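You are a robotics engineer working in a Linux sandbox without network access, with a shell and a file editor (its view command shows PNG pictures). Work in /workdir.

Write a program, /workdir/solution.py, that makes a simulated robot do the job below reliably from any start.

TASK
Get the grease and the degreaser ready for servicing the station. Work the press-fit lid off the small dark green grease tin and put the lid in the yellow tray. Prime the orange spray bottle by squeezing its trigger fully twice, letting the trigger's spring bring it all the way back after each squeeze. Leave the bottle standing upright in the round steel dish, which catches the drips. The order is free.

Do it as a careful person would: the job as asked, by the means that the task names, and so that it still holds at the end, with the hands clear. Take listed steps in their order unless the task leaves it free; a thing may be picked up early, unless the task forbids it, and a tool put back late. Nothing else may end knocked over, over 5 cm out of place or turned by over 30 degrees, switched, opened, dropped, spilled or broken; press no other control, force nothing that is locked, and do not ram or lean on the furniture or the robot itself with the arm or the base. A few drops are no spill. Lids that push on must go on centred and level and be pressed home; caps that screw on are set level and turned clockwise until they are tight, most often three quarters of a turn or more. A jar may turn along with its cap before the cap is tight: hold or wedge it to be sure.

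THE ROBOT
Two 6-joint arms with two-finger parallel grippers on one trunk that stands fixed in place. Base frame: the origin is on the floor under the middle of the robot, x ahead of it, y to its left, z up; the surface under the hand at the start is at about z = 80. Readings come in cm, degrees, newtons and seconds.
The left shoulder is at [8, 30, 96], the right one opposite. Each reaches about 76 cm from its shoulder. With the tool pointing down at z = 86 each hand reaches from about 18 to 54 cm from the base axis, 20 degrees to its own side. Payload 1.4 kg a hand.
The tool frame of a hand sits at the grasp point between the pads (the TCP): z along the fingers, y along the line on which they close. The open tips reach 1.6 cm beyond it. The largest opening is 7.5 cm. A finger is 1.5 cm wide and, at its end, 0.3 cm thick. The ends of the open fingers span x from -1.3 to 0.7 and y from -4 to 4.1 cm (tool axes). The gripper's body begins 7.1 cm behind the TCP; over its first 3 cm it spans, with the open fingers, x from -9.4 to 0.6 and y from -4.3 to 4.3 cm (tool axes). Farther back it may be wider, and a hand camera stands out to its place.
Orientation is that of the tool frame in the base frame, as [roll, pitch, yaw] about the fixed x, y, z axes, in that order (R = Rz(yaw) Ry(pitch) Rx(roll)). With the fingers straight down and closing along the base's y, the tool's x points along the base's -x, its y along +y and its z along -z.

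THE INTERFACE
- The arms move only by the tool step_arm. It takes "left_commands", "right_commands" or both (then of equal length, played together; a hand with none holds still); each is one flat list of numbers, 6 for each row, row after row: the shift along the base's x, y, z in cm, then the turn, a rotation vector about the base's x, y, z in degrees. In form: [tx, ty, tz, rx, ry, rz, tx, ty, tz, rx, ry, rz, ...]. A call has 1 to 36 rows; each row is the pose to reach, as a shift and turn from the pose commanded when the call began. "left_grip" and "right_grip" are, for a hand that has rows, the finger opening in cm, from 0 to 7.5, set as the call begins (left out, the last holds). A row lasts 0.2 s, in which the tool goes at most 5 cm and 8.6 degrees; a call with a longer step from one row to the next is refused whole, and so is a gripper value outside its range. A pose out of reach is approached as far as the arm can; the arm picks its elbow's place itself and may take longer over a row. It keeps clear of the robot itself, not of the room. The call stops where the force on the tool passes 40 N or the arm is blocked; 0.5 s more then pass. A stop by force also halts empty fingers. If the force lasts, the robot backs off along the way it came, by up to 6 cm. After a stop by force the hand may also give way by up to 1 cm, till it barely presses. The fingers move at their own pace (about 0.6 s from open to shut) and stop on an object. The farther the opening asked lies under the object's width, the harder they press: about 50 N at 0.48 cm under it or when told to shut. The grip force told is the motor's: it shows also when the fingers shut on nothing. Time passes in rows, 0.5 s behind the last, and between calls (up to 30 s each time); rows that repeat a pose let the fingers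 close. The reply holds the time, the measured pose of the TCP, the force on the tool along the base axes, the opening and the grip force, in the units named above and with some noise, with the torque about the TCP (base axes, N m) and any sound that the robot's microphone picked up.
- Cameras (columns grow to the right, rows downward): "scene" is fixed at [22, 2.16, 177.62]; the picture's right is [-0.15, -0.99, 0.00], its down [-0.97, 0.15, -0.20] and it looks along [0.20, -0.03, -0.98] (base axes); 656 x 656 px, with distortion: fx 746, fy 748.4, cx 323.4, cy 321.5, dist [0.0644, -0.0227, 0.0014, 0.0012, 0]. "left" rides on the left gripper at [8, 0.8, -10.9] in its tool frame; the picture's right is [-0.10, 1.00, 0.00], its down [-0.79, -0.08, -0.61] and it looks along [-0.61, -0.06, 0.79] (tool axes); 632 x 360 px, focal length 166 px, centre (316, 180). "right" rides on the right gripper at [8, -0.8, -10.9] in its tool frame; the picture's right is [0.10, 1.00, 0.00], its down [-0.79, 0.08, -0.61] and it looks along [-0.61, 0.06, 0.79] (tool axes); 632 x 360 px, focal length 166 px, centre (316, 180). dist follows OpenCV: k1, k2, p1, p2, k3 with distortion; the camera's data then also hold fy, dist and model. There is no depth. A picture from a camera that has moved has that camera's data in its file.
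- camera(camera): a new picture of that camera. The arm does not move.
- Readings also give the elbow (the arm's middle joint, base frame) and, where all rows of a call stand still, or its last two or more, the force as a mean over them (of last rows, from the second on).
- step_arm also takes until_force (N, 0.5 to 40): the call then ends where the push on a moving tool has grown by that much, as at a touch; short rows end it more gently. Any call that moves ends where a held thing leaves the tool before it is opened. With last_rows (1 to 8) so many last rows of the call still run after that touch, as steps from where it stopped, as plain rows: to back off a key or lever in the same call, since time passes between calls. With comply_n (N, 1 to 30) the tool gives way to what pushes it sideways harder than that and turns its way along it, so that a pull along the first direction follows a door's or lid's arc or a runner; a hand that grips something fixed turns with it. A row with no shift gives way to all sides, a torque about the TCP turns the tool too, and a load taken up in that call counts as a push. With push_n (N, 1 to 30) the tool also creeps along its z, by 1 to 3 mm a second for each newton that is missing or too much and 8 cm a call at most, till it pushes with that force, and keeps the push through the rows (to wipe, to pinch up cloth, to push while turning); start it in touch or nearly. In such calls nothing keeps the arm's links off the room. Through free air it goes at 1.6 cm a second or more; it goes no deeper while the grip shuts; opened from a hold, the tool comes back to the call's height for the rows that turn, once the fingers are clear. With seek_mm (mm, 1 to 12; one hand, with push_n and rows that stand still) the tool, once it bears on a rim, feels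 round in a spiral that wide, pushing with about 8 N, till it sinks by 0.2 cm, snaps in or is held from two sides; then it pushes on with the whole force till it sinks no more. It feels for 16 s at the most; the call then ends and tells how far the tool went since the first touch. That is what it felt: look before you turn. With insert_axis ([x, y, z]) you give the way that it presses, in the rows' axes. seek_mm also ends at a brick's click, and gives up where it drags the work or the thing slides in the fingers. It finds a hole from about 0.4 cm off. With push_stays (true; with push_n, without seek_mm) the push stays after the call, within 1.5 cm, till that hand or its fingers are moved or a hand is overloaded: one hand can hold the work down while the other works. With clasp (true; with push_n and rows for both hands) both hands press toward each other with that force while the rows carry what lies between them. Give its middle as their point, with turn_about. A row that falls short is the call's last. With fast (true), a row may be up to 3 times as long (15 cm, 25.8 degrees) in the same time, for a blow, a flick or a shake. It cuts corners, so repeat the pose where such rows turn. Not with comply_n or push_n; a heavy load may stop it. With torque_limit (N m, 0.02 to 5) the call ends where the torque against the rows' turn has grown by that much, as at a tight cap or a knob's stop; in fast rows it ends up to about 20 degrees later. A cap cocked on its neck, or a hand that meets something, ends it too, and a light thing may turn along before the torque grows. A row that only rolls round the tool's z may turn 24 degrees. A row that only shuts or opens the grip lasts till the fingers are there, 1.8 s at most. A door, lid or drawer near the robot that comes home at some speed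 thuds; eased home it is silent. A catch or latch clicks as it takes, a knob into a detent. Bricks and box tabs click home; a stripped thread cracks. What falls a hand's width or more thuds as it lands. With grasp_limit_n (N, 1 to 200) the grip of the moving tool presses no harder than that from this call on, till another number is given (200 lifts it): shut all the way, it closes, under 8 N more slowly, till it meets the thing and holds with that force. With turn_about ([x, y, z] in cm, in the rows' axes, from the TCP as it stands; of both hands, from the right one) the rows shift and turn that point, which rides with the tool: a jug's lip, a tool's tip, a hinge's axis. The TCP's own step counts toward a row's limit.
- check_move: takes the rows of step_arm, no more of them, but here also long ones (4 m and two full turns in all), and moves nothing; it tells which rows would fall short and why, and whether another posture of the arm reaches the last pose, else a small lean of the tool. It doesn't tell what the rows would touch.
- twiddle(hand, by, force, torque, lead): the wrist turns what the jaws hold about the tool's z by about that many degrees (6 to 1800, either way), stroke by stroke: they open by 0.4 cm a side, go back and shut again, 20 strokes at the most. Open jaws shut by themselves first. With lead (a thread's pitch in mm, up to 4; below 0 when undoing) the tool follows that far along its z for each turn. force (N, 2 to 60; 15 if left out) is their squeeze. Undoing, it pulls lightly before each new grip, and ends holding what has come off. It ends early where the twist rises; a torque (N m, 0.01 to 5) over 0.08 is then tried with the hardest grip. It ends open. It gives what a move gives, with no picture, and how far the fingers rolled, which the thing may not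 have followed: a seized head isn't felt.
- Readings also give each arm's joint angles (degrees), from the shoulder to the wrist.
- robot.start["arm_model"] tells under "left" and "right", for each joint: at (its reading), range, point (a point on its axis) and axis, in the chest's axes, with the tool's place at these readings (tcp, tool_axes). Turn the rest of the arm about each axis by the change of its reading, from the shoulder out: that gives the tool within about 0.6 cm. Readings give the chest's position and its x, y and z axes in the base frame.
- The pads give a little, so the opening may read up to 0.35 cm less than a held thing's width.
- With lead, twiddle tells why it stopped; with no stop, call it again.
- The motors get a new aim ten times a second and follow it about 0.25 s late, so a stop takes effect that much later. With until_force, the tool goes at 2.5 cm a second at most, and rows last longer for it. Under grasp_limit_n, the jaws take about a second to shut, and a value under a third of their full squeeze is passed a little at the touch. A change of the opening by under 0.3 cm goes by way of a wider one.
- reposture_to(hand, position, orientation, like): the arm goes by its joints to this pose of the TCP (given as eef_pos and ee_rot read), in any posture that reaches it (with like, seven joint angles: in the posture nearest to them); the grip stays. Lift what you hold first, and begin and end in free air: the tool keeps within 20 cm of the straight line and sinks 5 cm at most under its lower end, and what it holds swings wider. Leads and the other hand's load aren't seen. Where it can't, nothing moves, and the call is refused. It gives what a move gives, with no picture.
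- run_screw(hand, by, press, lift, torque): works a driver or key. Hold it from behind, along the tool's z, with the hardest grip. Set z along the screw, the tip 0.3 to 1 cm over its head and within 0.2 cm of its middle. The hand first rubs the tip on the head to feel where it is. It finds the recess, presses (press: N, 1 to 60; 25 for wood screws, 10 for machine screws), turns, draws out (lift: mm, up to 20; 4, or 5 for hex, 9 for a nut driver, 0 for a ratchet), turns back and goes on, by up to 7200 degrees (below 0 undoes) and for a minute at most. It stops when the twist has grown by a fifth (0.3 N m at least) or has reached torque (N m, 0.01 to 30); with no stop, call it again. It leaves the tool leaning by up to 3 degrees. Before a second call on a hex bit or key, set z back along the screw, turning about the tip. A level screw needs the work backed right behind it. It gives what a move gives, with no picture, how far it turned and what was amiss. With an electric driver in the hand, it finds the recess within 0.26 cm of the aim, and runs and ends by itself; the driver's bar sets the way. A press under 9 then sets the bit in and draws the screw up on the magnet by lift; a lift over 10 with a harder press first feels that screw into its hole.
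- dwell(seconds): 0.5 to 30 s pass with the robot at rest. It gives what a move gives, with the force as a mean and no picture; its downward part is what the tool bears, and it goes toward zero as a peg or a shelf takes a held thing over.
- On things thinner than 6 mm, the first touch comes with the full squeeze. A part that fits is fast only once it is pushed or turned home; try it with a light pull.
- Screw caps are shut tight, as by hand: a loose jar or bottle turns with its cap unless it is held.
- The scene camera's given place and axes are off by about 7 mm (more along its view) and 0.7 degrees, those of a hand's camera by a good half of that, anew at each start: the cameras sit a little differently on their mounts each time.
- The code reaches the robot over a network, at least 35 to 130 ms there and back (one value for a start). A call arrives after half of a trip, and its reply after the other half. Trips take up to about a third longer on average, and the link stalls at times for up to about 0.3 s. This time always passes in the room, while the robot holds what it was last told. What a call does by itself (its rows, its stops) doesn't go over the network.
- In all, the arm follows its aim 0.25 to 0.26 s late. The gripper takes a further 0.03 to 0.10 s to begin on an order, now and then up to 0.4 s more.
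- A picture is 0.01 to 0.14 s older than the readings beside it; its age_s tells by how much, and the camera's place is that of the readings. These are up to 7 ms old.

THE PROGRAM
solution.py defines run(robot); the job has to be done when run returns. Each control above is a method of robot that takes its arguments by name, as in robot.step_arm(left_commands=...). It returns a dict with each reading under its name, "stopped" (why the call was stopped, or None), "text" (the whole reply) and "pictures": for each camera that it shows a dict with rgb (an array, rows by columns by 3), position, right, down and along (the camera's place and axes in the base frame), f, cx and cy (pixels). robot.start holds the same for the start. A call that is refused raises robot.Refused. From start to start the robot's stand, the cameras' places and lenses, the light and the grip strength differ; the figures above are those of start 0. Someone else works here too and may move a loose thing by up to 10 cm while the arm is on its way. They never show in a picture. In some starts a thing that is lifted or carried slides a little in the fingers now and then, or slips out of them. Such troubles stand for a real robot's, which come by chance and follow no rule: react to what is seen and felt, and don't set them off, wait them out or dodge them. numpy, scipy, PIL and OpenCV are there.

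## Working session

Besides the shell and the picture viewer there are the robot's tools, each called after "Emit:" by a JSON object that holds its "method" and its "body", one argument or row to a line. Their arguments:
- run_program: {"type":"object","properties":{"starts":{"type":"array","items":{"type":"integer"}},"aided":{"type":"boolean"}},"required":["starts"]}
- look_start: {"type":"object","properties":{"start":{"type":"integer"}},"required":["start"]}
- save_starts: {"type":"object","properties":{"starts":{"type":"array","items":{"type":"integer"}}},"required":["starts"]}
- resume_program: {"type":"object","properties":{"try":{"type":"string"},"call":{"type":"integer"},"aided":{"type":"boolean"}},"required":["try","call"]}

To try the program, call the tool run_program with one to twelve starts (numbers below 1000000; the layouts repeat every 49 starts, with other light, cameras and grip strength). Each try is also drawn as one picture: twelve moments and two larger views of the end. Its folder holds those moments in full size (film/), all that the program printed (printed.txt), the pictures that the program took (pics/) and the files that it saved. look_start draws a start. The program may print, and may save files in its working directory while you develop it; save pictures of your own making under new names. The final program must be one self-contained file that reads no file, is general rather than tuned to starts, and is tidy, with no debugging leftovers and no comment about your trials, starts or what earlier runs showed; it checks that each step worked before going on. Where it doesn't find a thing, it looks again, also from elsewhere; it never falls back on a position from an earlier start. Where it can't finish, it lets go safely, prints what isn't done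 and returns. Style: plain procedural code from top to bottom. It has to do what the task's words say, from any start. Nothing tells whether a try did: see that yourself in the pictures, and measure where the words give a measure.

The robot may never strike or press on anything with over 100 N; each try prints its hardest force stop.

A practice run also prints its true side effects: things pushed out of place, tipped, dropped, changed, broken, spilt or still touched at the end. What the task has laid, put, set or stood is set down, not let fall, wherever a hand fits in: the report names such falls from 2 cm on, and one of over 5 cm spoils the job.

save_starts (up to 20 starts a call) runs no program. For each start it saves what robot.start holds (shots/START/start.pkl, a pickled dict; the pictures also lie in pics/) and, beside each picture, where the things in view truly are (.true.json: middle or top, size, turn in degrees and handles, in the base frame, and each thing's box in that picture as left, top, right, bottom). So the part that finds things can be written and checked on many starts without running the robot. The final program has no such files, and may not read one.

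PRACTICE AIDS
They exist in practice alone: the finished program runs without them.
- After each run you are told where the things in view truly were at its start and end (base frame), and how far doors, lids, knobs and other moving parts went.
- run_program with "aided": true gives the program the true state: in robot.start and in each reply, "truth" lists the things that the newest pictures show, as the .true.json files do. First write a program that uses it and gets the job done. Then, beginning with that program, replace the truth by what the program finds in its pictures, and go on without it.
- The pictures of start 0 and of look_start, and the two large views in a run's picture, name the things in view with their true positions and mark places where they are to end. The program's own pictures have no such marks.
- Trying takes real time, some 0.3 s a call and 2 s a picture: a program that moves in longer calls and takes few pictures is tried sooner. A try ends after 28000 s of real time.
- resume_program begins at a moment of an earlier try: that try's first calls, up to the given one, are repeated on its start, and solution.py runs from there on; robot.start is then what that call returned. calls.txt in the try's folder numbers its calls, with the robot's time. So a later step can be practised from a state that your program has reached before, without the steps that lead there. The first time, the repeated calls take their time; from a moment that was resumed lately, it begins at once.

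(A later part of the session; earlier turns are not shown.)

```bash
cd /workdir; cut -c1-260 runs/047_start131/dbg.txt | tail -70
```

```text
mv l 218.5 n 2 by [-0.1   0.29 -1.09] [ 0.3  1.4 -0.2] lag [ 0.1  0.  -0.4 -0.3  0.1 -0.5] p [51.32 23.03 84.26] q [8.7, 37.8, 85.7, 36.9, 89.5, -1.3] w 4.55
mv l 219.6 n 2 by [ 0.16 -0.02 -1.97] [-0.1 -0.4 -0.4] lag [-0.3  0.1 -0.8 -0.2  0.4 -0.5] p [51.83 22.96 82.67] q [8.7, 39.7, 86.5, 33.6, 89.5, -1.6] w 4.55
mv l 220.4 n 1 by [-0.35  0.05 -0.38] [ 0.1  0.3 -0.1] lag [-0.2  0.1 -0.6 -0.2  0.3 -0.6] p [51.45 23.02 82.11] q [8.7, 39.6, 87.8, 32.6, 89.5, -1.6] w 4.55
lid down   l t 220.4 p [51.45, 23.02, 82.11] F [0.7, -0.4, 2.1] w 4.55 55.9 q [9, 40, 88, 33, 90, -2]  

mv l 221.6 n 1 by [0. 0. 0.] [0 0 0] lag [-0.2  0.1 -0.6 -0.3  0.3 -0.4] p [51.43 23.   82.09] q [8.8, 39.7, 87.8, 32.6, 89.5, -1.8] w 5.98
mv l 222.8 n 3 by [0. 0. 4.] [-0.1 -0.1  0.1] lag [ 0.2  0.   0.8 -0.6 -1.1 -0.3] p [51.04 23.07 84.69] q [8.7, 37.8, 84.4, 39.3, 89.4, -1.8] w 5.98
mv l 224.1 n 3 by [ 0.  0. 10.] [-0.3 -1.5  0.1] lag [ 0.2 -0.1  0.6 -0.7 -1.1 -0.3] p [51.01 23.19 94.84] q [8.5, 32.6, 69.7, 57.8, 89.4, -1.9] w 5.98
mv r 225.3 n 3 by [ 1.79  2.17 -0.05] [ 1.1 -0.8  0.5] lag [ 0.3  0.4  0.5  1.3 -0.6  0.1] p [50.71  9.51 86.21] q [39.5, 42.2, 95.8, -19.5, 78.6, -17.2] w 4.35
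see#62 t 225.3 r open tin [51.    9.43 84.78] [11.04 32.01] -32 | 0.83 d 0.0 tip [-0.04  0.68  1.33] w 4.35 
mv l 228.5 n 6 by [-1.43 -5.82  0.98] [-31.9   1.  -23.6] lag [ 0.   0.  -0.2 -0.8 -0.1 -0.5] p [49.74 17.26 96.7 ] q [4.0, 34.5, 68.6, 59.4, 50.1, -18.4] w 5.98
see#63 t 228.5 l open tin [50.75  9.17 85.45] [ 6.54 29.33] -31 | 0.96 d 0.4 tip [-2.22 -0.47 12.1 ] w 5.98 
mv l 230.9 n 5 by [ 0.49 -2.09 -3.39] [ 0.3  0.6 -0.7] lag [-0.1 -0.2 -0.7 -0.2  0.9  0.1] p [50.4  15.36 93.77] q [6.3, 36.9, 71.6, 52.8, 50.2, -17.0] w 5.98
mv l 231.8 n 1 by [-0.17 -0.19 -0.46] [0.6 1.  0.6] lag [-0.2 -0.2 -0.9 -0.1  0.8 -0. ] p [50.27 15.16 93.47] q [6.7, 37.1, 71.8, 52.6, 50.9, -15.8] w 5.98
mv l 232.6 n 1 by [-0.04  0.01 -0.16] [ 0.1 -0.  -0.1] lag [-0.1 -0.2 -0.6 -0.1  0.6 -0.2] p [50.16 15.16 93.06] q [6.7, 37.2, 72.5, 52.1, 50.9, -15.8] w 5.98
mv l 233.5 n 1 by [0.07 0.01 0.25] [ 0.  -0.2 -0.2] lag [-0.1 -0.2 -0.4 -0.   0.4 -0.4] p [50.17 15.18 93.05] q [6.7, 37.3, 72.5, 52.1, 50.9, -15.8] w 5.98
see#64 t 233.5 l open tin [50.54  9.07 85.57] [ 6.66 29.43] -31 | 0.97 d 0.3 tip [-1.43  0.32  7.95] w 5.98 
mv l 235.6 n 3 by [ 0.19 -1.69 -1.5 ] [-0.5 -0.6  0.2] lag [-0.2 -0.1 -0.8 -0.2  0.6 -0. ] p [50.54 13.43 92.02] q [8.7, 37.9, 74.2, 47.4, 51.2, -13.5] w 5.98
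mv l 236.4 n 1 by [-0.18  0.06 -0.47] [-0.2  0.2  0.4] lag [-0.2 -0.1 -0.6 -0.2  0.4  0.2] p [50.31 13.45 91.32] q [8.7, 37.8, 75.9, 46.0, 51.2, -13.2] w 5.98
mv l 237.3 n 1 by [0.05 0.04 0.23] [-0.  -0.2  0.2] lag [-0.2 -0.  -0.4 -0.3  0.1  0.1] p [50.35 13.47 91.31] q [8.7, 37.9, 75.9, 45.9, 51.3, -12.9] w 5.98
mv l 238.1 n 1 by [0.01 0.02 0.24] [-0.1 -0.3 -0.1] lag [-0.2 -0.1 -0.1 -0.4 -0.3  0. ] p [50.35 13.55 91.29] q [8.6, 37.8, 75.9, 45.9, 51.3, -13.0] w 5.98
see#65 t 238.1 l open tin [50.55  9.16 85.65] [ 6.85 29.28] -32 | 0.92 d 0.1 tip [-0.79  0.13  5.52] w 5.98 
mv l 239.5 n 1 by [0.05 0.01 0.35] [ 0.1 -0.2 -0.2] lag [-0.1 -0.   0.2 -0.4 -0.3 -0.2] p [50.37 13.51 91.33] q [8.7, 37.8, 75.9, 45.8, 51.3, -12.9] w 5.98
mv l 240.4 n 1 by [0.03 0.05 0.31] [ 0.  -0.  -0.3] lag [ 0.2 -0.2  0.5 -0.5 -0.9 -0.3] p [50.12 13.7  91.37] q [8.5, 37.9, 75.6, 47.1, 51.3, -13.4] w 5.98
mv l 241.2 n 1 by [ 0.28 -0.14  0.27] [-0.2 -0.6 -0.1] lag [ 0.1 -0.1  0.3 -0.6 -0.6 -0.2] p [50.45 13.49 91.85] q [8.7, 37.8, 74.6, 47.1, 51.3, -13.4] w 5.98
mv l 242.1 n 1 by [-0.05  0.07 -0.21] [-0.   0.3  0.1] lag [-0.  -0.1  0.  -0.5 -0.3 -0.2] p [50.51 13.57 91.87] q [8.6, 37.8, 74.6, 47.1, 51.2, -13.4] w 5.98
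see#66 t 242.1 l open tin [50.61  9.23 85.64] [ 6.73 29.25] -31 | 0.96 d 0.1 tip [-0.55 -0.12  6.02] w 5.98 
mv l 244.0 n 3 by [ 0.29 -1.26 -1.7 ] [0.1 0.2 0.1] lag [-0.2 -0.1 -0.8  0.1  0.7  0. ] p [51.03 12.29 91.  ] q [9.9, 38.9, 75.1, 43.5, 51.4, -11.7] w 5.98
mv l 244.8 n 1 by [-0.23  0.02 -0.83] [0.6 1.  0.2] lag [-0.2 -0.1 -0.7  0.   0.7 -0.1] p [50.81 12.3  90.08] q [10.1, 39.5, 76.0, 42.9, 52.0, -11.3] w 5.98
see#67 t 244.8 l open tin [50.44  9.16 85.66] [ 6.88 29.31] -32 | 0.93 d 0.2 tip [0.09 0.19 3.91] w 5.98 
mv l 247.8 n 1 by [0. 0. 0.] [0 0 0] lag [-0.1 -0.  -0.7  0.2  0.3  0.1] p [50.66 12.21 90.05] q [10.2, 39.6, 75.9, 43.2, 51.7, -11.3] w 4.38
grip       l t 247.8 p [50.66, 12.21, 90.05] F [1.3, -0.4, 2.3] w 4.38 33.4 q [10, 40, 76, 43, 52, -11]  
see#68 t 247.8 l open tin [50.47  9.18 85.66] [ 6.65 29.22] -31 | 0.93 d 0.0 tip [-0.    0.03  3.81] w 4.38 
mv r 249.4 n 1 by [0. 0. 0.] [0 0 0] lag [ 0.2  0.3  0.4  1.1 -0.5  0.1] p [50.81  9.61 86.32] q [39.6, 42.3, 95.5, -19.5, 78.6, -17.2] w 5.25
mv r 250.5 n 1 by [0. 0. 0.] [0 0 0] lag [ 0.2  0.2  0.3  0.9 -0.2  0.1] p [50.83  9.72 86.45] q [39.6, 42.3, 95.5, -19.9, 78.7, -17.2] w 7.51
mv r 251.3 n 1 by [-0.33 -0.42  0.28] [0. 0. 0.] lag [-0.   0.   0.8  1.1 -0.4  0.1] p [50.72  9.52 86.19] q [39.5, 42.2, 96.2, -20.3, 78.6, -17.2] w 7.51
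mv r 252.2 n 1 by [-0.6  -0.71  0.86] [ 0.2 -0.2 -0.1] lag [ 0.  -0.1  0.7  1.1 -0.4  0.2] p [50.08  8.88 87.16] q [39.4, 39.4, 98.9, -20.4, 78.6, -17.2] w 7.51
mv r 253.1 n 1 by [-0.39 -0.64  0.25] [-0.  -0.   0.1] lag [ 0.2 -0.1  0.9  1.2 -0.6  0.3] p [49.51  8.27 87.23] q [39.3, 37.9, 101.2, -20.8, 78.5, -17.3] w 7.51
mv r 253.9 n 1 by [-0.31 -0.66  0.6 ] [ 0.1 -0.2  0.2] lag [ 0.1 -0.1  0.8  0.9 -0.6  0.1] p [49.29  7.57 87.92] q [38.7, 35.9, 103.2, -21.3, 77.6, -17.5] w 7.51
mv r 254.8 n 1 by [-0.63 -0.66  0.37] [-0.3  0.  -0.2] lag [ 0.2 -0.1  0.7  0.7 -0.5 -0.1] p [48.54  6.93 88.36] q [38.7, 33.6, 105.9, -21.7, 77.7, -17.7] w 7.51
mv r 256.0 n 3 by [-2.59 -3.54  2.22] [-0.2  0.1 -0.2] lag [-0.1 -0.2  0.2  0.4  0.4  0. ] p [46.31  3.55 91.04] q [37.1, 23.3, 115.6, -21.6, 76.7, -18.6] w 7.51
mv r 257.6 n 5 by [-13.31  -3.     7.96] [0. 0. 0.] lag [-0.2 -0.2 -0.3  0.1  0.8 -0.4] p [33.1   0.49 99.5 ] q [48.3, -10.6, 133.0, -6.3, 86.3, -13.8] w 7.51
mv r 260.3 n 10 by [ -0.1  -34.49   0.5 ] [ 18.   -9.7 -55.6] lag [ 0.  -0.  -0.1  0.7 -0.5  0.6] p [ 32.74 -34.14  99.82] q [-19.4, -58.6, 164.7, -4.6, 71.6, -3.5] w 7.51
mv l 263.4 n 12 by [ 2.34 -3.42 -2.93] [31.7 -8.8 -3.4] lag [-0.  -0.2 -0.2 -0.  -0.3 -0.4] p [52.93  8.97 86.6 ] q [24.1, 50.9, 57.3, 52.8, 86.4, -12.8] w 4.38
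see#69 t 263.4 l open tin [53.23  8.78 81.35] [ 0.88 -1.08] -37 | 0.92 d 0.2 tip [0.09 0.01 3.74] w 4.38 
mv l 265.4 n 3 by [ 0.08 -0.18 -1.42] [ 0.2 -1.6 -0.4] lag [-0.  -0.2 -0.2 -0.5 -0.6 -0.7] p [52.99  8.8  85.25] q [24.6, 50.6, 61.0, 48.5, 87.6, -12.8] w 4.38
tin down   l t 265.4 p [52.99, 8.8, 85.25] F [3.8, -0.5, 2.6] w 4.38 33.9 q [25, 51, 61, 48, 88, -13]  

mv l 266.6 n 1 by [0. 0. 0.] [0 0 0] lag [-0.1 -0.1 -0.1 -0.5 -0.4 -0.6] p [53.03  8.75 85.16] q [24.6, 50.6, 61.2, 48.1, 87.5, -12.9] w 5.38
mv l 267.7 n 1 by [0. 0. 0.] [0 0 0] lag [-0.  -0.2  0.1 -0.5 -0.4 -0.5] p [53.    8.8  84.89] q [24.6, 50.6, 61.9, 47.4, 87.5, -13.0] w 6.96
mv l 268.5 n 1 by [-0.18  0.11  0.56] [0. 0. 0.] lag [-0.1 -0.1  0.6 -0.5 -0.5 -0.5] p [52.86  8.86 84.93] q [24.6, 50.2, 62.4, 47.4, 87.5, -13.0] w 6.96
mv l 269.4 n 1 by [-0.24  0.18  1.18] [-0.1 -0.1 -0. ] lag [-0.1 -0.1  0.6 -0.5 -0.3 -0.4] p [52.65  8.96 86.16] q [24.6, 48.7, 62.4, 48.6, 87.5, -13.0] w 6.96
mv l 270.3 n 1 by [-0.27  0.22  0.7 ] [0.1 0.2 0.1] lag [-0.  -0.2  0.6 -0.6 -0.5 -0.5] p [52.31  9.33 86.89] q [24.4, 47.7, 62.4, 50.1, 87.5, -13.1] w 6.96
mv l 271.2 n 1 by [-0.19  0.02  0.82] [-0.1 -0.3 -0.1] lag [-0.  -0.1  0.8 -0.8 -0.8 -0.4] p [52.12  9.25 87.44] q [24.5, 47.1, 62.3, 50.8, 87.5, -13.1] w 6.96
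mv l 272.1 n 1 by [-0.3   0.28  1.2 ] [-0.2 -0.2  0.1] lag [-0.1 -0.1  0.5 -0.7 -0.4 -0.4] p [51.94  9.47 88.94] q [24.4, 45.2, 62.3, 52.0, 87.5, -13.2] w 6.96
mv l 273.2 n 2 by [-1.29  0.78  3.46] [0.1 0.4 0. ] lag [ 0.1 -0.   0.8 -0.8 -0.8 -0.3] p [50.44 10.19 92.15] q [24.3, 41.2, 61.7, 57.5, 87.4, -13.2] w 6.96
mv l 275.6 n 9 by [-19.44  23.81   6.85] [-3.6 -4.4 37.6] lag [-0.3 -0.1 -0.1 -0.6 -0.  -0.4] p [31.41 34.12 99.93] q [-10.2, -17.5, 116.1, 55.6, 86.1, -9.2] w 6.96
find#71 open tin 0.34 [ 49.24 -26.99  80.  ] 0 1.00 [51.89  7.83 80.  ] 0 0.34 [53.   25.42 80.  ] 0 
find#72 tray 0.99 [49.73 21.77 80.  ] -2 
find#73 lid 0.90 [50.5  21.75 80.  ] 0.0 
lid room [50.5  21.75 80.  ] 0.0 0 0.7730788887367884
find#74 open tin 0.27 [ 49.75 -27.04  80.  ] 0 1.00 [51.89  7.83 80.  ] 0 0.34 [52.85 25.6  80.  ] 0 
find#75 dish 0.60 [ 51.  -22.5  80. ] 0.0 
find#76 bottle 0.51 [46.55 22.48 80.  ] 242 0.85 [ 51.64 -21.65  81.4 ] 81 
find#77 open tin 1.00 [51.88  7.83 80.  ] 0 0.33 [52.84 25.61 80.  ] 0 
find#78 tray 0.99 [49.73 21.96 80.  ] -2 
find#79 lid 0.90 [50.5  21.75 80.  ] 0.0 
lid room [50.5  21.75 80.  ] 0.0 0 0.779199907593014
find#80 open tin 0.30 [ 49.56 -27.    80.  ] 0 1.00 [51.89  7.83 80.  ] 0 0.33 [53.01 25.38 80.  ] 0 
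The job is done.
```

```bash
cd /workdir; awk '/see#1[0-9] |see#2[0-9] |squeeze|Starting|t 8[0-9]|t 9[0-9]|mv r (7[5-9]|8[0-9]|9[0-9]|10[0-9]|11[0-9]|12[0-9])\./' runs/047_start131/dbg.txt | cut -c1-250 | sed -n 1,200p | awk 'BEGIN{p=0} /mv r 7[5-9]\.|mv r 8[0-9]\./{p=1} p' | head -80; cat dev/b_arm.py
```

```text
mv r 75.0 n 1 by [-0.02 -0.06  0.17] [0.  0.2 0.1] lag [ 0.2 -0.   0.1  0.1  0.4  0.3] p [ 49.26 -20.61  93.8 ] q [20.6, 16.2, 149.4, -73.3, 112.8, 0.1] w 7.5
mv r 75.8 n 1 by [-0.01  0.    0.2 ] [ 0.1 -0.   0.2] lag [ 0.2  0.1  0.5  0.3 -0.4 -0. ] p [ 49.27 -20.73  93.57] q [20.1, 15.8, 149.4, -72.0, 111.9, 0.3] w 7.5
see#22 t 75.8 r bottle [ 53.22 -22.66  79.26] [3.29 0.42] 88 | 0.74 d 0.3 tip [ 1.66  3.23 14.08] w 7.5  
mv r 77.6 n 2 by [ 1.72 -0.06  0.68] [ 0.3  0.3 -0.3] lag [ 0.2  0.   0.3  0.1 -0.2 -0. ] p [ 50.94 -20.72  94.49] q [19.0, 15.8, 145.2, -67.8, 111.0, 0.8] w 7.5
mv r 78.4 n 1 by [ 0.05 -0.07 -0.24] [-0.1  0.2  0. ] lag [0.2 0.  0.1 0.1 0.  0.1] p [ 50.98 -20.74  94.49] q [19.0, 15.9, 145.1, -67.6, 111.0, 0.7] w 7.5
mv r 79.3 n 1 by [ 0.01 -0.05 -0.24] [-0.1  0.2  0.1] lag [ 0.2  0.  -0.1  0.1  0.1  0.1] p [ 51.01 -20.8   94.37] q [19.0, 16.1, 145.1, -67.8, 111.0, 0.7] w 7.5
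see#23 t 79.3 r bottle [ 53.06 -22.66  79.39] [3.8  0.38] 88 | 0.71 d 0.2 tip [ 1.65  1.51 14.84] w 7.5  
mv r 80.8 n 2 by [ 1.26 -0.05 -0.06] [-0.   0.1  0. ] lag [ 0.3  0.1 -0.2 -0.1  0.6  0.3] p [ 52.23 -20.9   94.43] q [18.1, 17.9, 142.5, -67.3, 110.3, 0.7] w 7.5
see#24 t 80.8 r bottle [ 53.04 -22.63  79.43] [3.84 0.28] 88 | 0.65 d 0.1 tip [ 1.58  0.28 14.95] w 7.5  
mv r 82.3 n 2 by [ 1.12  0.02 -0.15] [-0.1  0.4  0.2] lag [ 0.2 -0.  -0.2 -0.2  0.5  0. ] p [ 53.39 -20.78  94.27] q [17.5, 19.6, 139.6, -65.6, 109.2, 0.7] w 7.5
see#25 t 82.3 r bottle [ 53.1  -22.6   79.51] [3.41 0.3 ] 88 | 0.55 d 0.1 tip [ 1.73 -0.94 14.76] w 7.5  
mv r 84.1 n 1 by [0. 0. 0.] [0 0 0] lag [ 0.2  0.   0.1  0.1 -0.1  0. ] p [ 53.39 -20.82  94.05] q [17.4, 19.6, 139.4, -64.8, 109.1, 0.6] w 6.7
note       r t 86.9 p [53.55, -21.31, 93.95] F [1.2, -0.4, -0.8] w 2.82 27.9 q [16, 20, 139, -65, 108, 0] stopped in row 8 (right hand): the held thing left the tool; the commanded pose is now the measured one ['heard: click', 'stopped in row 8 (righ
mv r 86.9 n 5 by [-0.02 -0.5   0.  ] [0 0 0] lag [0. 0. 0. 0. 0. 0.] p [ 53.55 -21.31  93.95] q [16.4, 19.6, 139.4, -64.6, 107.9, 0.4] w 2.82
Starting a step anew: stopped in row 8 (right hand): the held thing left the tool; the commanded pose is now the measured one
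           l t 86.9 p [31.07, 34.06, 99.05] F [0.1, -0.4, 0.2] w 7.5 0.1 q [-10, -17, 118, 55, 86, -9] stopped in row 8 (right hand): the held thing left the tool; the commanded pose is now the measured one ['heard: click', 'stopped in row 8 (right h
           r t 86.9 p [53.55, -21.31, 93.95] F [1.2, -0.4, -0.8] w 2.82 27.9 q [16, 20, 139, -65, 108, 0] stopped in row 8 (right hand): the held thing left the tool; the commanded pose is now the measured one ['heard: click', 'stopped in row 8 (righ
mv r 88.2 n 1 by [0. 0. 0.] [0 0 0] lag [ 0.   0.   0.  -0.1 -0.   0. ] p [ 53.55 -21.32  93.94] q [16.4, 19.6, 139.4, -64.7, 107.9, 0.5] w 3.61
mv r 89.0 n 1 by [-0.6   0.02  0.04] [0. 0. 0.] lag [-0.2  0.   0.4  0.1 -0.6  0. ] p [ 53.11 -21.34  93.56] q [16.5, 19.4, 140.4, -64.7, 108.0, 0.5] w 3.61
mv r 89.9 n 1 by [-0.86  0.05  0.48] [ 0.2 -0.6 -0. ] lag [-0.2  0.1  0.4  0.2 -0.9 -0.1] p [ 52.27 -21.38  94.03] q [16.9, 17.3, 142.3, -64.8, 108.3, 0.5] w 3.61
mv r 90.7 n 1 by [-0.81  0.12  0.06] [ 0.1 -0.3 -0.1] lag [-0.1  0.1  0.6  0.4 -1.2  0.1] p [ 51.4  -21.24  93.94] q [17.8, 16.3, 144.1, -65.6, 109.6, 0.5] w 3.61
mv r 91.6 n 1 by [-0.84 -0.    0.22] [ 0.2 -0.4  0.2] lag [-0.   0.1  0.5  0.6 -0.9  0.3] p [ 50.49 -21.27  94.22] q [18.2, 14.8, 146.4, -67.2, 109.9, 0.4] w 3.61
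mv r 92.4 n 1 by [-0.93  0.06  0.01] [0.2 0.3 0.2] lag [-0.1  0.1  0.3  0.6 -0.4  0.3] p [ 49.65 -21.14  94.47] q [18.9, 13.0, 148.2, -67.1, 110.4, 0.6] w 3.61
mv r 93.7 n 3 by [-5.07  0.06  0.13] [-0.   0.5 -0. ] lag [-0.1  0.1  0.3  0.7 -0.3  0.1] p [ 44.51 -21.07  94.63] q [22.9, 3.7, 158.9, -68.0, 114.2, 0.8] w 3.61
mv r 95.1 n 4 by [-11.51  -3.     4.37] [0. 0. 0.] lag [ 0.   0.1 -0.3  0.1  0.6 -0.2] p [ 32.91 -24.08  99.52] q [30.6, -55.2, 172.1, -23.2, 121.5, 1.6] w 3.61
mv r 96.4 n 3 by [ 0.09 -9.92  0.48] [0.4 6.8 1. ] lag [ 0.2  0.   0.5  0.1 -0.6  0.4] p [ 32.85 -33.95  99.21] q [-18.5, -58.1, 165.7, -5.9, 72.5, -3.6] w 3.61
mv r 100.9 n 6 by [ 9.23 15.37 -4.97] [ -0.7 -11.2  -6.4] lag [ 0.   0.4  0.2  0.5 -1.2  0.1] p [ 42.24 -18.95  94.56] q [33.4, 8.1, 160.9, -78.3, 130.1, -0.1] w 7.49
mv r 105.5 n 3 by [ 7.76 -0.38 -0.29] [-0.4  3.3  1.7] lag [ 0.2  0.1 -0.2  0.7  0.2  0.4] p [ 49.78 -19.08  94.71] q [24.6, 15.8, 145.3, -68.2, 119.9, 0.0] w 7.49
mv r 106.3 n 1 by [ 0.22 -0.25 -0.44] [0.2 1.4 0.3] lag [ 0.2  0.1 -0.   0.5  0.1  0.3] p [ 50.03 -19.25  94.07] q [23.8, 16.0, 144.7, -66.1, 118.7, 1.1] w 7.49
mv r 107.2 n 1 by [-0.03 -0.08  0.2 ] [-0.2 -0.2 -0.1] lag [ 0.2 -0.   0.2  0.3 -0.2  0.4] p [ 50.04 -19.26  94.02] q [23.8, 16.0, 144.7, -65.9, 118.8, 1.2] w 7.49
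mv r 108.0 n 1 by [-0.04 -0.07  0.25] [-0.2 -0.3  0.1] lag [ 0.2 -0.1  0.5  0.5 -0.6  0.4] p [ 49.99 -19.23  93.99] q [23.9, 16.0, 144.7, -65.8, 118.8, 0.8] w 7.49
mv r 109.5 n 1 by [ 1.54 -0.31  0.5 ] [ 0.7  0.7 -0. ] lag [ 0.4 -0.1  0.5  0.8 -0.7  0.5] p [ 51.36 -19.51  94.54] q [22.4, 16.0, 141.3, -61.8, 117.3, 1.4] w 7.49
mv r 110.5 n 1 by [ 0.17 -0.03 -0.05] [ 0.3 -0.   0.1] lag [ 0.3 -0.1  0.3  1.  -0.5  0.1] p [ 51.54 -19.6   94.62] q [21.9, 16.1, 141.2, -61.8, 116.5, 1.4] w 7.49
mv r 112.2 n 2 by [ 1.18 -0.13 -0.19] [ 0.2  0.2 -0.4] lag [ 0.3 -0.  -0.   0.6 -0.2  0.1] p [ 52.75 -19.77  94.77] q [20.9, 17.6, 138.5, -61.0, 115.9, 1.7] w 7.49
mv r 113.0 n 1 by [-0.03  0.04 -0.34] [-0.3  0.3  0. ] lag [ 0.3 -0.  -0.   0.5 -0.3  0.2] p [ 52.76 -19.75  94.43] q [20.9, 18.1, 138.5, -61.1, 115.8, 1.7] w 7.49
mv r 114.6 n 2 by [1.09 0.06 0.01] [-0.2 -0.1  0. ] lag [ 0.3 -0.1 -0.2  0.1  0.1  0.2] p [ 53.83 -19.59  94.63] q [20.6, 19.7, 136.0, -60.7, 115.5, 1.7] w 7.49
mv r 115.4 n 1 by [ 0.02 -0.1  -0.19] [-0.3  0.4  0. ] lag [ 0.3 -0.2 -0.1  0.2  0.2  0.2] p [ 53.82 -19.62  94.38] q [20.6, 20.0, 136.0, -60.6, 115.6, 1.4] w 7.49
mv r 117.0 n 1 by [0. 0. 0.] [0 0 0] lag [ 0.3 -0.2 -0.1  0.2  0.1  0.3] p [ 53.85 -19.63  94.3 ] q [20.5, 20.1, 135.9, -60.6, 115.6, 1.4] w 6.68
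mv r 119.2 n 5 by [-0.04 -0.5   0.01] [0 0 0] lag [ 0.1  0.   0.   0.8 -0.1  0.4] p [ 54.04 -20.33  94.23] q [19.4, 20.1, 136.0, -60.4, 114.6, 0.8] w 4.54
squeeze    r t 119.2 p [54.04, -20.33, 94.23] F [0.2, 0.4, 0.2] w 4.54 27.6 q [19, 20, 136, -60, 115, 1]  ['heard: click']
mv r 121.1 n 1 by [ 0.02  0.2  -0.  ] [0 0 0] lag [ 0.1 -0.1  0.1  0.7 -0.3 -0.3] p [ 53.99 -20.05  94.19] q [19.6, 20.1, 136.0, -60.3, 114.1, 0.8] w 6.05
mv r 122.5 n 1 by [ 0.02  0.2  -0.  ] [0 0 0] lag [ 0.2 -0.1  0.2  0.7 -0.5 -0.6] p [ 53.91 -19.8   94.07] q [19.9, 20.1, 136.0, -60.2, 114.1, 0.9] w 6.21
mv r 123.8 n 1 by [ 0.02  0.2  -0.  ] [0 0 0] lag [ 0.3  0.1  0.2  0.7 -0.4 -0.5] p [ 53.9  -19.8   94.08] q [20.0, 20.1, 136.0, -60.2, 114.3, 1.0] w 6.78
mv r 125.2 n 1 by [ 0.02  0.2  -0.  ] [0 0 0] lag [ 0.3  0.2  0.1  0.7 -0.3  0. ] p [ 53.9  -19.74  94.16] q [20.2, 20.2, 135.8, -60.1, 115.0, 1.0] w 7.5
mv r 126.8 n 2 by [0.06 0.42 0.31] [ 0.  0. -0.] lag [ 0.2  0.2 -0.   0.5  0.2 -0.1] p [ 54.08 -19.29  94.57] q [20.8, 20.2, 135.1, -59.9, 115.5, 1.0] w 7.5
mv r 128.3 n 1 by [0. 0. 0.] [0 0 0] lag [ 0.2  0.2  0.2  0.7 -0.6  0.1] p [ 54.05 -19.32  94.32] q [20.9, 20.2, 134.8, -58.7, 115.8, 1.2] w 6.68
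squeeze    r t 130.6 p [54.08, -19.81, 94.24] F [0.4, 0.6, 0.7] w 4.52 27.1 q [20, 20, 135, -59, 116, 0]  ['heard: click']


# Arms and hand cameras

import pickle #DBG
np.set_printoptions(precision=2,suppress=True,linewidth=200) #DBG
LOG=[] #DBG
import builtins; TXT=[] #DBG
def print(*a): #DBG
    TXT.append(' '.join(map(str,a))) #DBG
    if str(a[0]).startswith(('Starting','While','Not done','The job')): builtins.print('t',now['time_s'],'#',len(LOG),*a) #DBG
def dump(robot=None): #DBG
    if robot: look(robot,'scene'); show('left'); show('right'); print(*[(n,truth(n)) for n in('degreaser bottle','grease tin','grease tin lid')]) #DBG
    pickle.dump(LOG,open('log.pkl','wb')); open('dbg.txt','w').write('\n'.join(TXT)) #DBG
def show(h,tag=''): #DBG
    r=now; print(f"{tag:10s}",h[0],'t',r['time_s'],'p',r[h+'_eef_pos'],'F',r[h+'_force'],'w',r[h+'_gripper_width'],r[h+'_grip_force'],'q',np.round(np.array(r[h+'_joint angles'])[[0,1,3,4,5,6]]).astype(int).tolist(),r['stopped'] or '',[l for l in r['text'].split('\n') if not l.startswith(('left_','right_','chest','time_s')) and 'joints allow' not in l] or '') #DBG
def truth(name): #DBG
    for x in now.get('truth') or []: #DBG
        if x['name']==name: return [x.get(k) for k in('centre','yaw','tilt','now') if k in x] #DBG
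    return '' #DBG
now = {}      # the latest readings
aims = {}     # each hand's commanded pose
mounts = {}   # each hand camera's place and axes in its tool frame
cargo = {}    # the name of the thing that each hand holds
hold = {}     # that thing's pose in the tool frame


class Trouble(Exception):
    """A step did not work."""


def pose(hand):
    return (np.array(now[hand + "_eef_pos"], float),
            Rotation.from_euler("xyz", now[hand + "_ee_rot"], degrees=True).as_matrix())


def opening(hand):
    return now[hand + "_gripper_width"]


def facing(heading, tilt):
    """Tool axes with the fingers swung up from straight down by tilt, towards heading, closing level."""
    return turn([0, 0, heading]) @ turn([0, -tilt, 0]) @ np.diag([-1.0, 1.0, -1.0])


def spin_between(old, new):
    return Rotation.from_matrix(new @ old.T).as_rotvec(degrees=True)


def shifted(start, row):
    return start[0] + row[:3], turn(row[3:]) @ start[1]


def shift(robot, hand, by, spin=(0, 0, 0), via=(), pace=3.5, rest=0, width=None, **options):
    """Shift and turn the commanded pose at pace cm a row, by way of other shifts and turns, then rest some rows.

    Tells whether the arm got through every row.
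    """
    rows, commanded, measured = [np.zeros(6)], aims[hand], pose(hand)
    for stop in [*via, np.r_[by, spin]]:
        leg = stop - rows[-1]
        count = max(np.linalg.norm(leg[:3]) / pace, np.linalg.norm(leg[3:]) / min(7, 3 * pace))
        count = int(np.clip(np.ceil(count), 1, (36 - rest) // (len(via) + 1)))
        rows += list(np.linspace(rows[-1], stop, count + 1)[1:])
    options[hand + "_commands"] = np.ravel(rows[1:] + rest * rows[-1:]).tolist()
    if width is not None:
        options[hand + "_grip"] = float(width)
    now.update(robot.step_arm(**options))
    if 'reach' in now['text'] or 'heard' in now['text'] or now['stopped']: show(hand,'note') #DBG
    short, loaded = re.search(r"out of reach.*?row (\d+)", now["text"]), cargo.get(hand) == "bottle"
    sagged = loaded and re.search(r"row (\d+).*blocked", now["stopped"] or "")
    if sagged:  # the command has fallen back to where the trailing tool was
        aims[hand] = shifted(measured, rows[:int(sagged[1]) + 1][-1])
    elif now["stopped"] or short and not loaded:
        aims[hand] = pose(hand)
    else:
        aims[hand] = shifted(commanded, rows[:int(short[1]) if short else None][-1])
    print('mv',hand[0],now['time_s'],'n',count,'by',np.array(by,float),np.round(spin,1),'lag',lag(hand).round(1),'p',pose(hand)[0],'q',np.round(np.array(now[hand+'_joint angles'])[[0,1,3,4,5,6]],1).tolist(),'w',opening(hand)) #DBG
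    lost = [f"the {cargo.pop(name)} slipped out of the {name} hand" for name in list(cargo) if opening(name) < 1.2]
    if lost or now["stopped"] and not sagged:
        raise Trouble(" and ".join(lost) or now["stopped"])
    return not short and not sagged


def move(robot, hand, place, rot, **options):
    here, turned = pose(hand)
    shift(robot, hand, place - here, spin_between(turned, rot), **options)


def settle(robot, hand, place, rot, within=0.15, **options):
    """Move, then make up for what friction and sag have left."""
    for _ in range(4):
        move(robot, hand, place, rot, **options)
        if np.linalg.norm(pose(hand)[0] - place) < within:
            break
    if np.linalg.norm(pose(hand)[0] - place) > within+.3: print('   settle',hand,pose(hand)[0]-place,spin_between(pose(hand)[1],rot)) #DBG


def lag(hand):
    """How far the commanded pose lies from the measured one, as a shift and a turn."""
    place, rot = pose(hand)
    return np.r_[aims[hand][0] - place, spin_between(rot, aims[hand][1])]


def grip(robot, hand, width, **options):
    shift(robot, hand, np.zeros(3), width=width, **options)


def withdraw(robot, hand, by):
    """Draw the fingers straight back, at first in short corrected steps so that the wrist does not lag."""
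    place, rot = pose(hand)
    for back in (0.6, 1.3, 2.1, 3, 4, by):
        move(robot, hand, place - back * rot[:, 2], rot, pace=2)


def note_hold(hand, thing, place, rot):
    here, turned = pose(hand)
    cargo[hand], hold[hand] = thing, (turned.T @ (place - here), turned.T @ rot)


def carried(hand):
    """The pose of the thing in a hand."""
    here, turned = pose(hand)
    return here + turned @ hold[hand][0], turned @ hold[hand][1]


def pose_for(hand, place, rot):
    """The pose of the tool that brings the thing in a hand to this pose."""
    turned = rot @ hold[hand][1].T
    return place - turned @ hold[hand][0], turned


def release(robot, hand, *widths):
    cargo.pop(hand, None)
    for width in widths:
        grip(robot, hand, width)


def blades(hand):
    """The two fingers as convex bodies in the base frame."""
    place, rot = pose(hand)
    corners = np.array([[0.6, 0, 1.6], [-0.7, 0, 1.6], [0.6, 0.25, 1.6], [0.6, 0, -6.5], [0.6, 2.6, -5],
                        [-7, 0, -6.5], [-7, 2.6, -6.5]]) + [0, opening(hand) / 2, 0]
    return [corners * [1, side, 1] @ rot.T + place for side in (-1, 1)]


def finger_edges(width):
    """Points on the fingers' outline in the tool frame, with the directions along it and out of it."""
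    lines = [((0.6, 0.32, 1.2), (0.6, 0.70, -0.92), 10, 1), ((0.6, 0.80, -1.25), (0.6, 2.21, -4.6), 14, 1),
             ((-0.84, 0.03, 1.41), (-2.1, 0.01, -0.3), 7, -1), ((-2.44, 0.03, -0.7), (-4.14, 0.13, -2.7), 7, -1)]
    rows = []
    for side in (-1, 1):
        for first, last, count, way in lines:
            first, last = (np.array([x, side * (width / 2 + y), z]) for x, y, z in (first, last))
            rows += [[point, last - first, [0, side * way, 0]] for point in np.linspace(first, last, count)]
        rows += [[[0.6, side * (width / 2 + y), 1.6], [0, 1, 0], [0, 0, 1]] for y in (0.06, 0.1, 0.14)]
    return np.array(rows).transpose(1, 0, 2)


def calibrate(hand, picture):
    """Find from the fingers' outline where the hand's camera sits on its mount; tells whether that worked."""
    place, rot = pose(hand)
    cam = dict(picture, position=rot.T @ (picture["position"] - place),
               **{axis: rot.T @ picture[axis] for axis in ("right", "down", "along")})
    value = blur(cam["rgb"], 0.7).max(2)
    dark = value < 1.5 * np.median(value[280:320, 270:360]) + 12
    points, along, out = finger_edges(opening(hand))
    pixels = project(cam, points)
    normals = (project(cam, points + 0.01 * along) - pixels)[:, ::-1] * [1, -1]
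    outward = np.sign((normals * (project(cam, points + 0.1 * out) - pixels)).sum(1))
    normals *= (outward / np.linalg.norm(normals, axis=1))[:, None]
    shifts = grid((1.4, 1.4, 1.4), 0.15)
    tried, soft = project(cam, points + shifts[:, None]), blur(dark, 1)
    error = shifts[(sample(soft, tried - 2 * normals) - sample(soft, tried + 2 * normals)).mean(1).argmax()]
    for reach in (3, 2):
        pixels = project(cam, points + error)
        offsets = mask_edges(cam, dark, pixels, normals, reach)
        hit, edges = np.isfinite(offsets), pixels + normals * offsets[:, None]
        error = least_squares(lambda e: np.r_[((project(cam, points + e) - edges) * normals).sum(1)[hit], e / 2],
                              error, loss="cauchy", f_scale=0.5).x
    mounts[hand] = dict(cam, position=cam["position"] - error)
    print('calib',hand,error,'%.2f'%hit.mean()) #DBG
    return hit.mean() > 0.7


def look(robot, name):
    reply = robot.camera(camera=name)
    cam = reply["pictures"][name]
    if 'truth' in reply: now['truth']=reply['truth'] #DBG
    if name != "scene":
        (place, rot), mount = pose(name), mounts[name]
        cam = dict(cam, position=place + rot @ mount["position"],
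                   **{axis: rot @ mount[axis] for axis in ("right", "down", "along")})
    LOG.append((name,{k:v for k,v in cam.items() if k!='rgb'},{k:v for k,v in now.items() if k not in('pictures','arm_model')},cam['rgb'])) #DBG
    return cam
```

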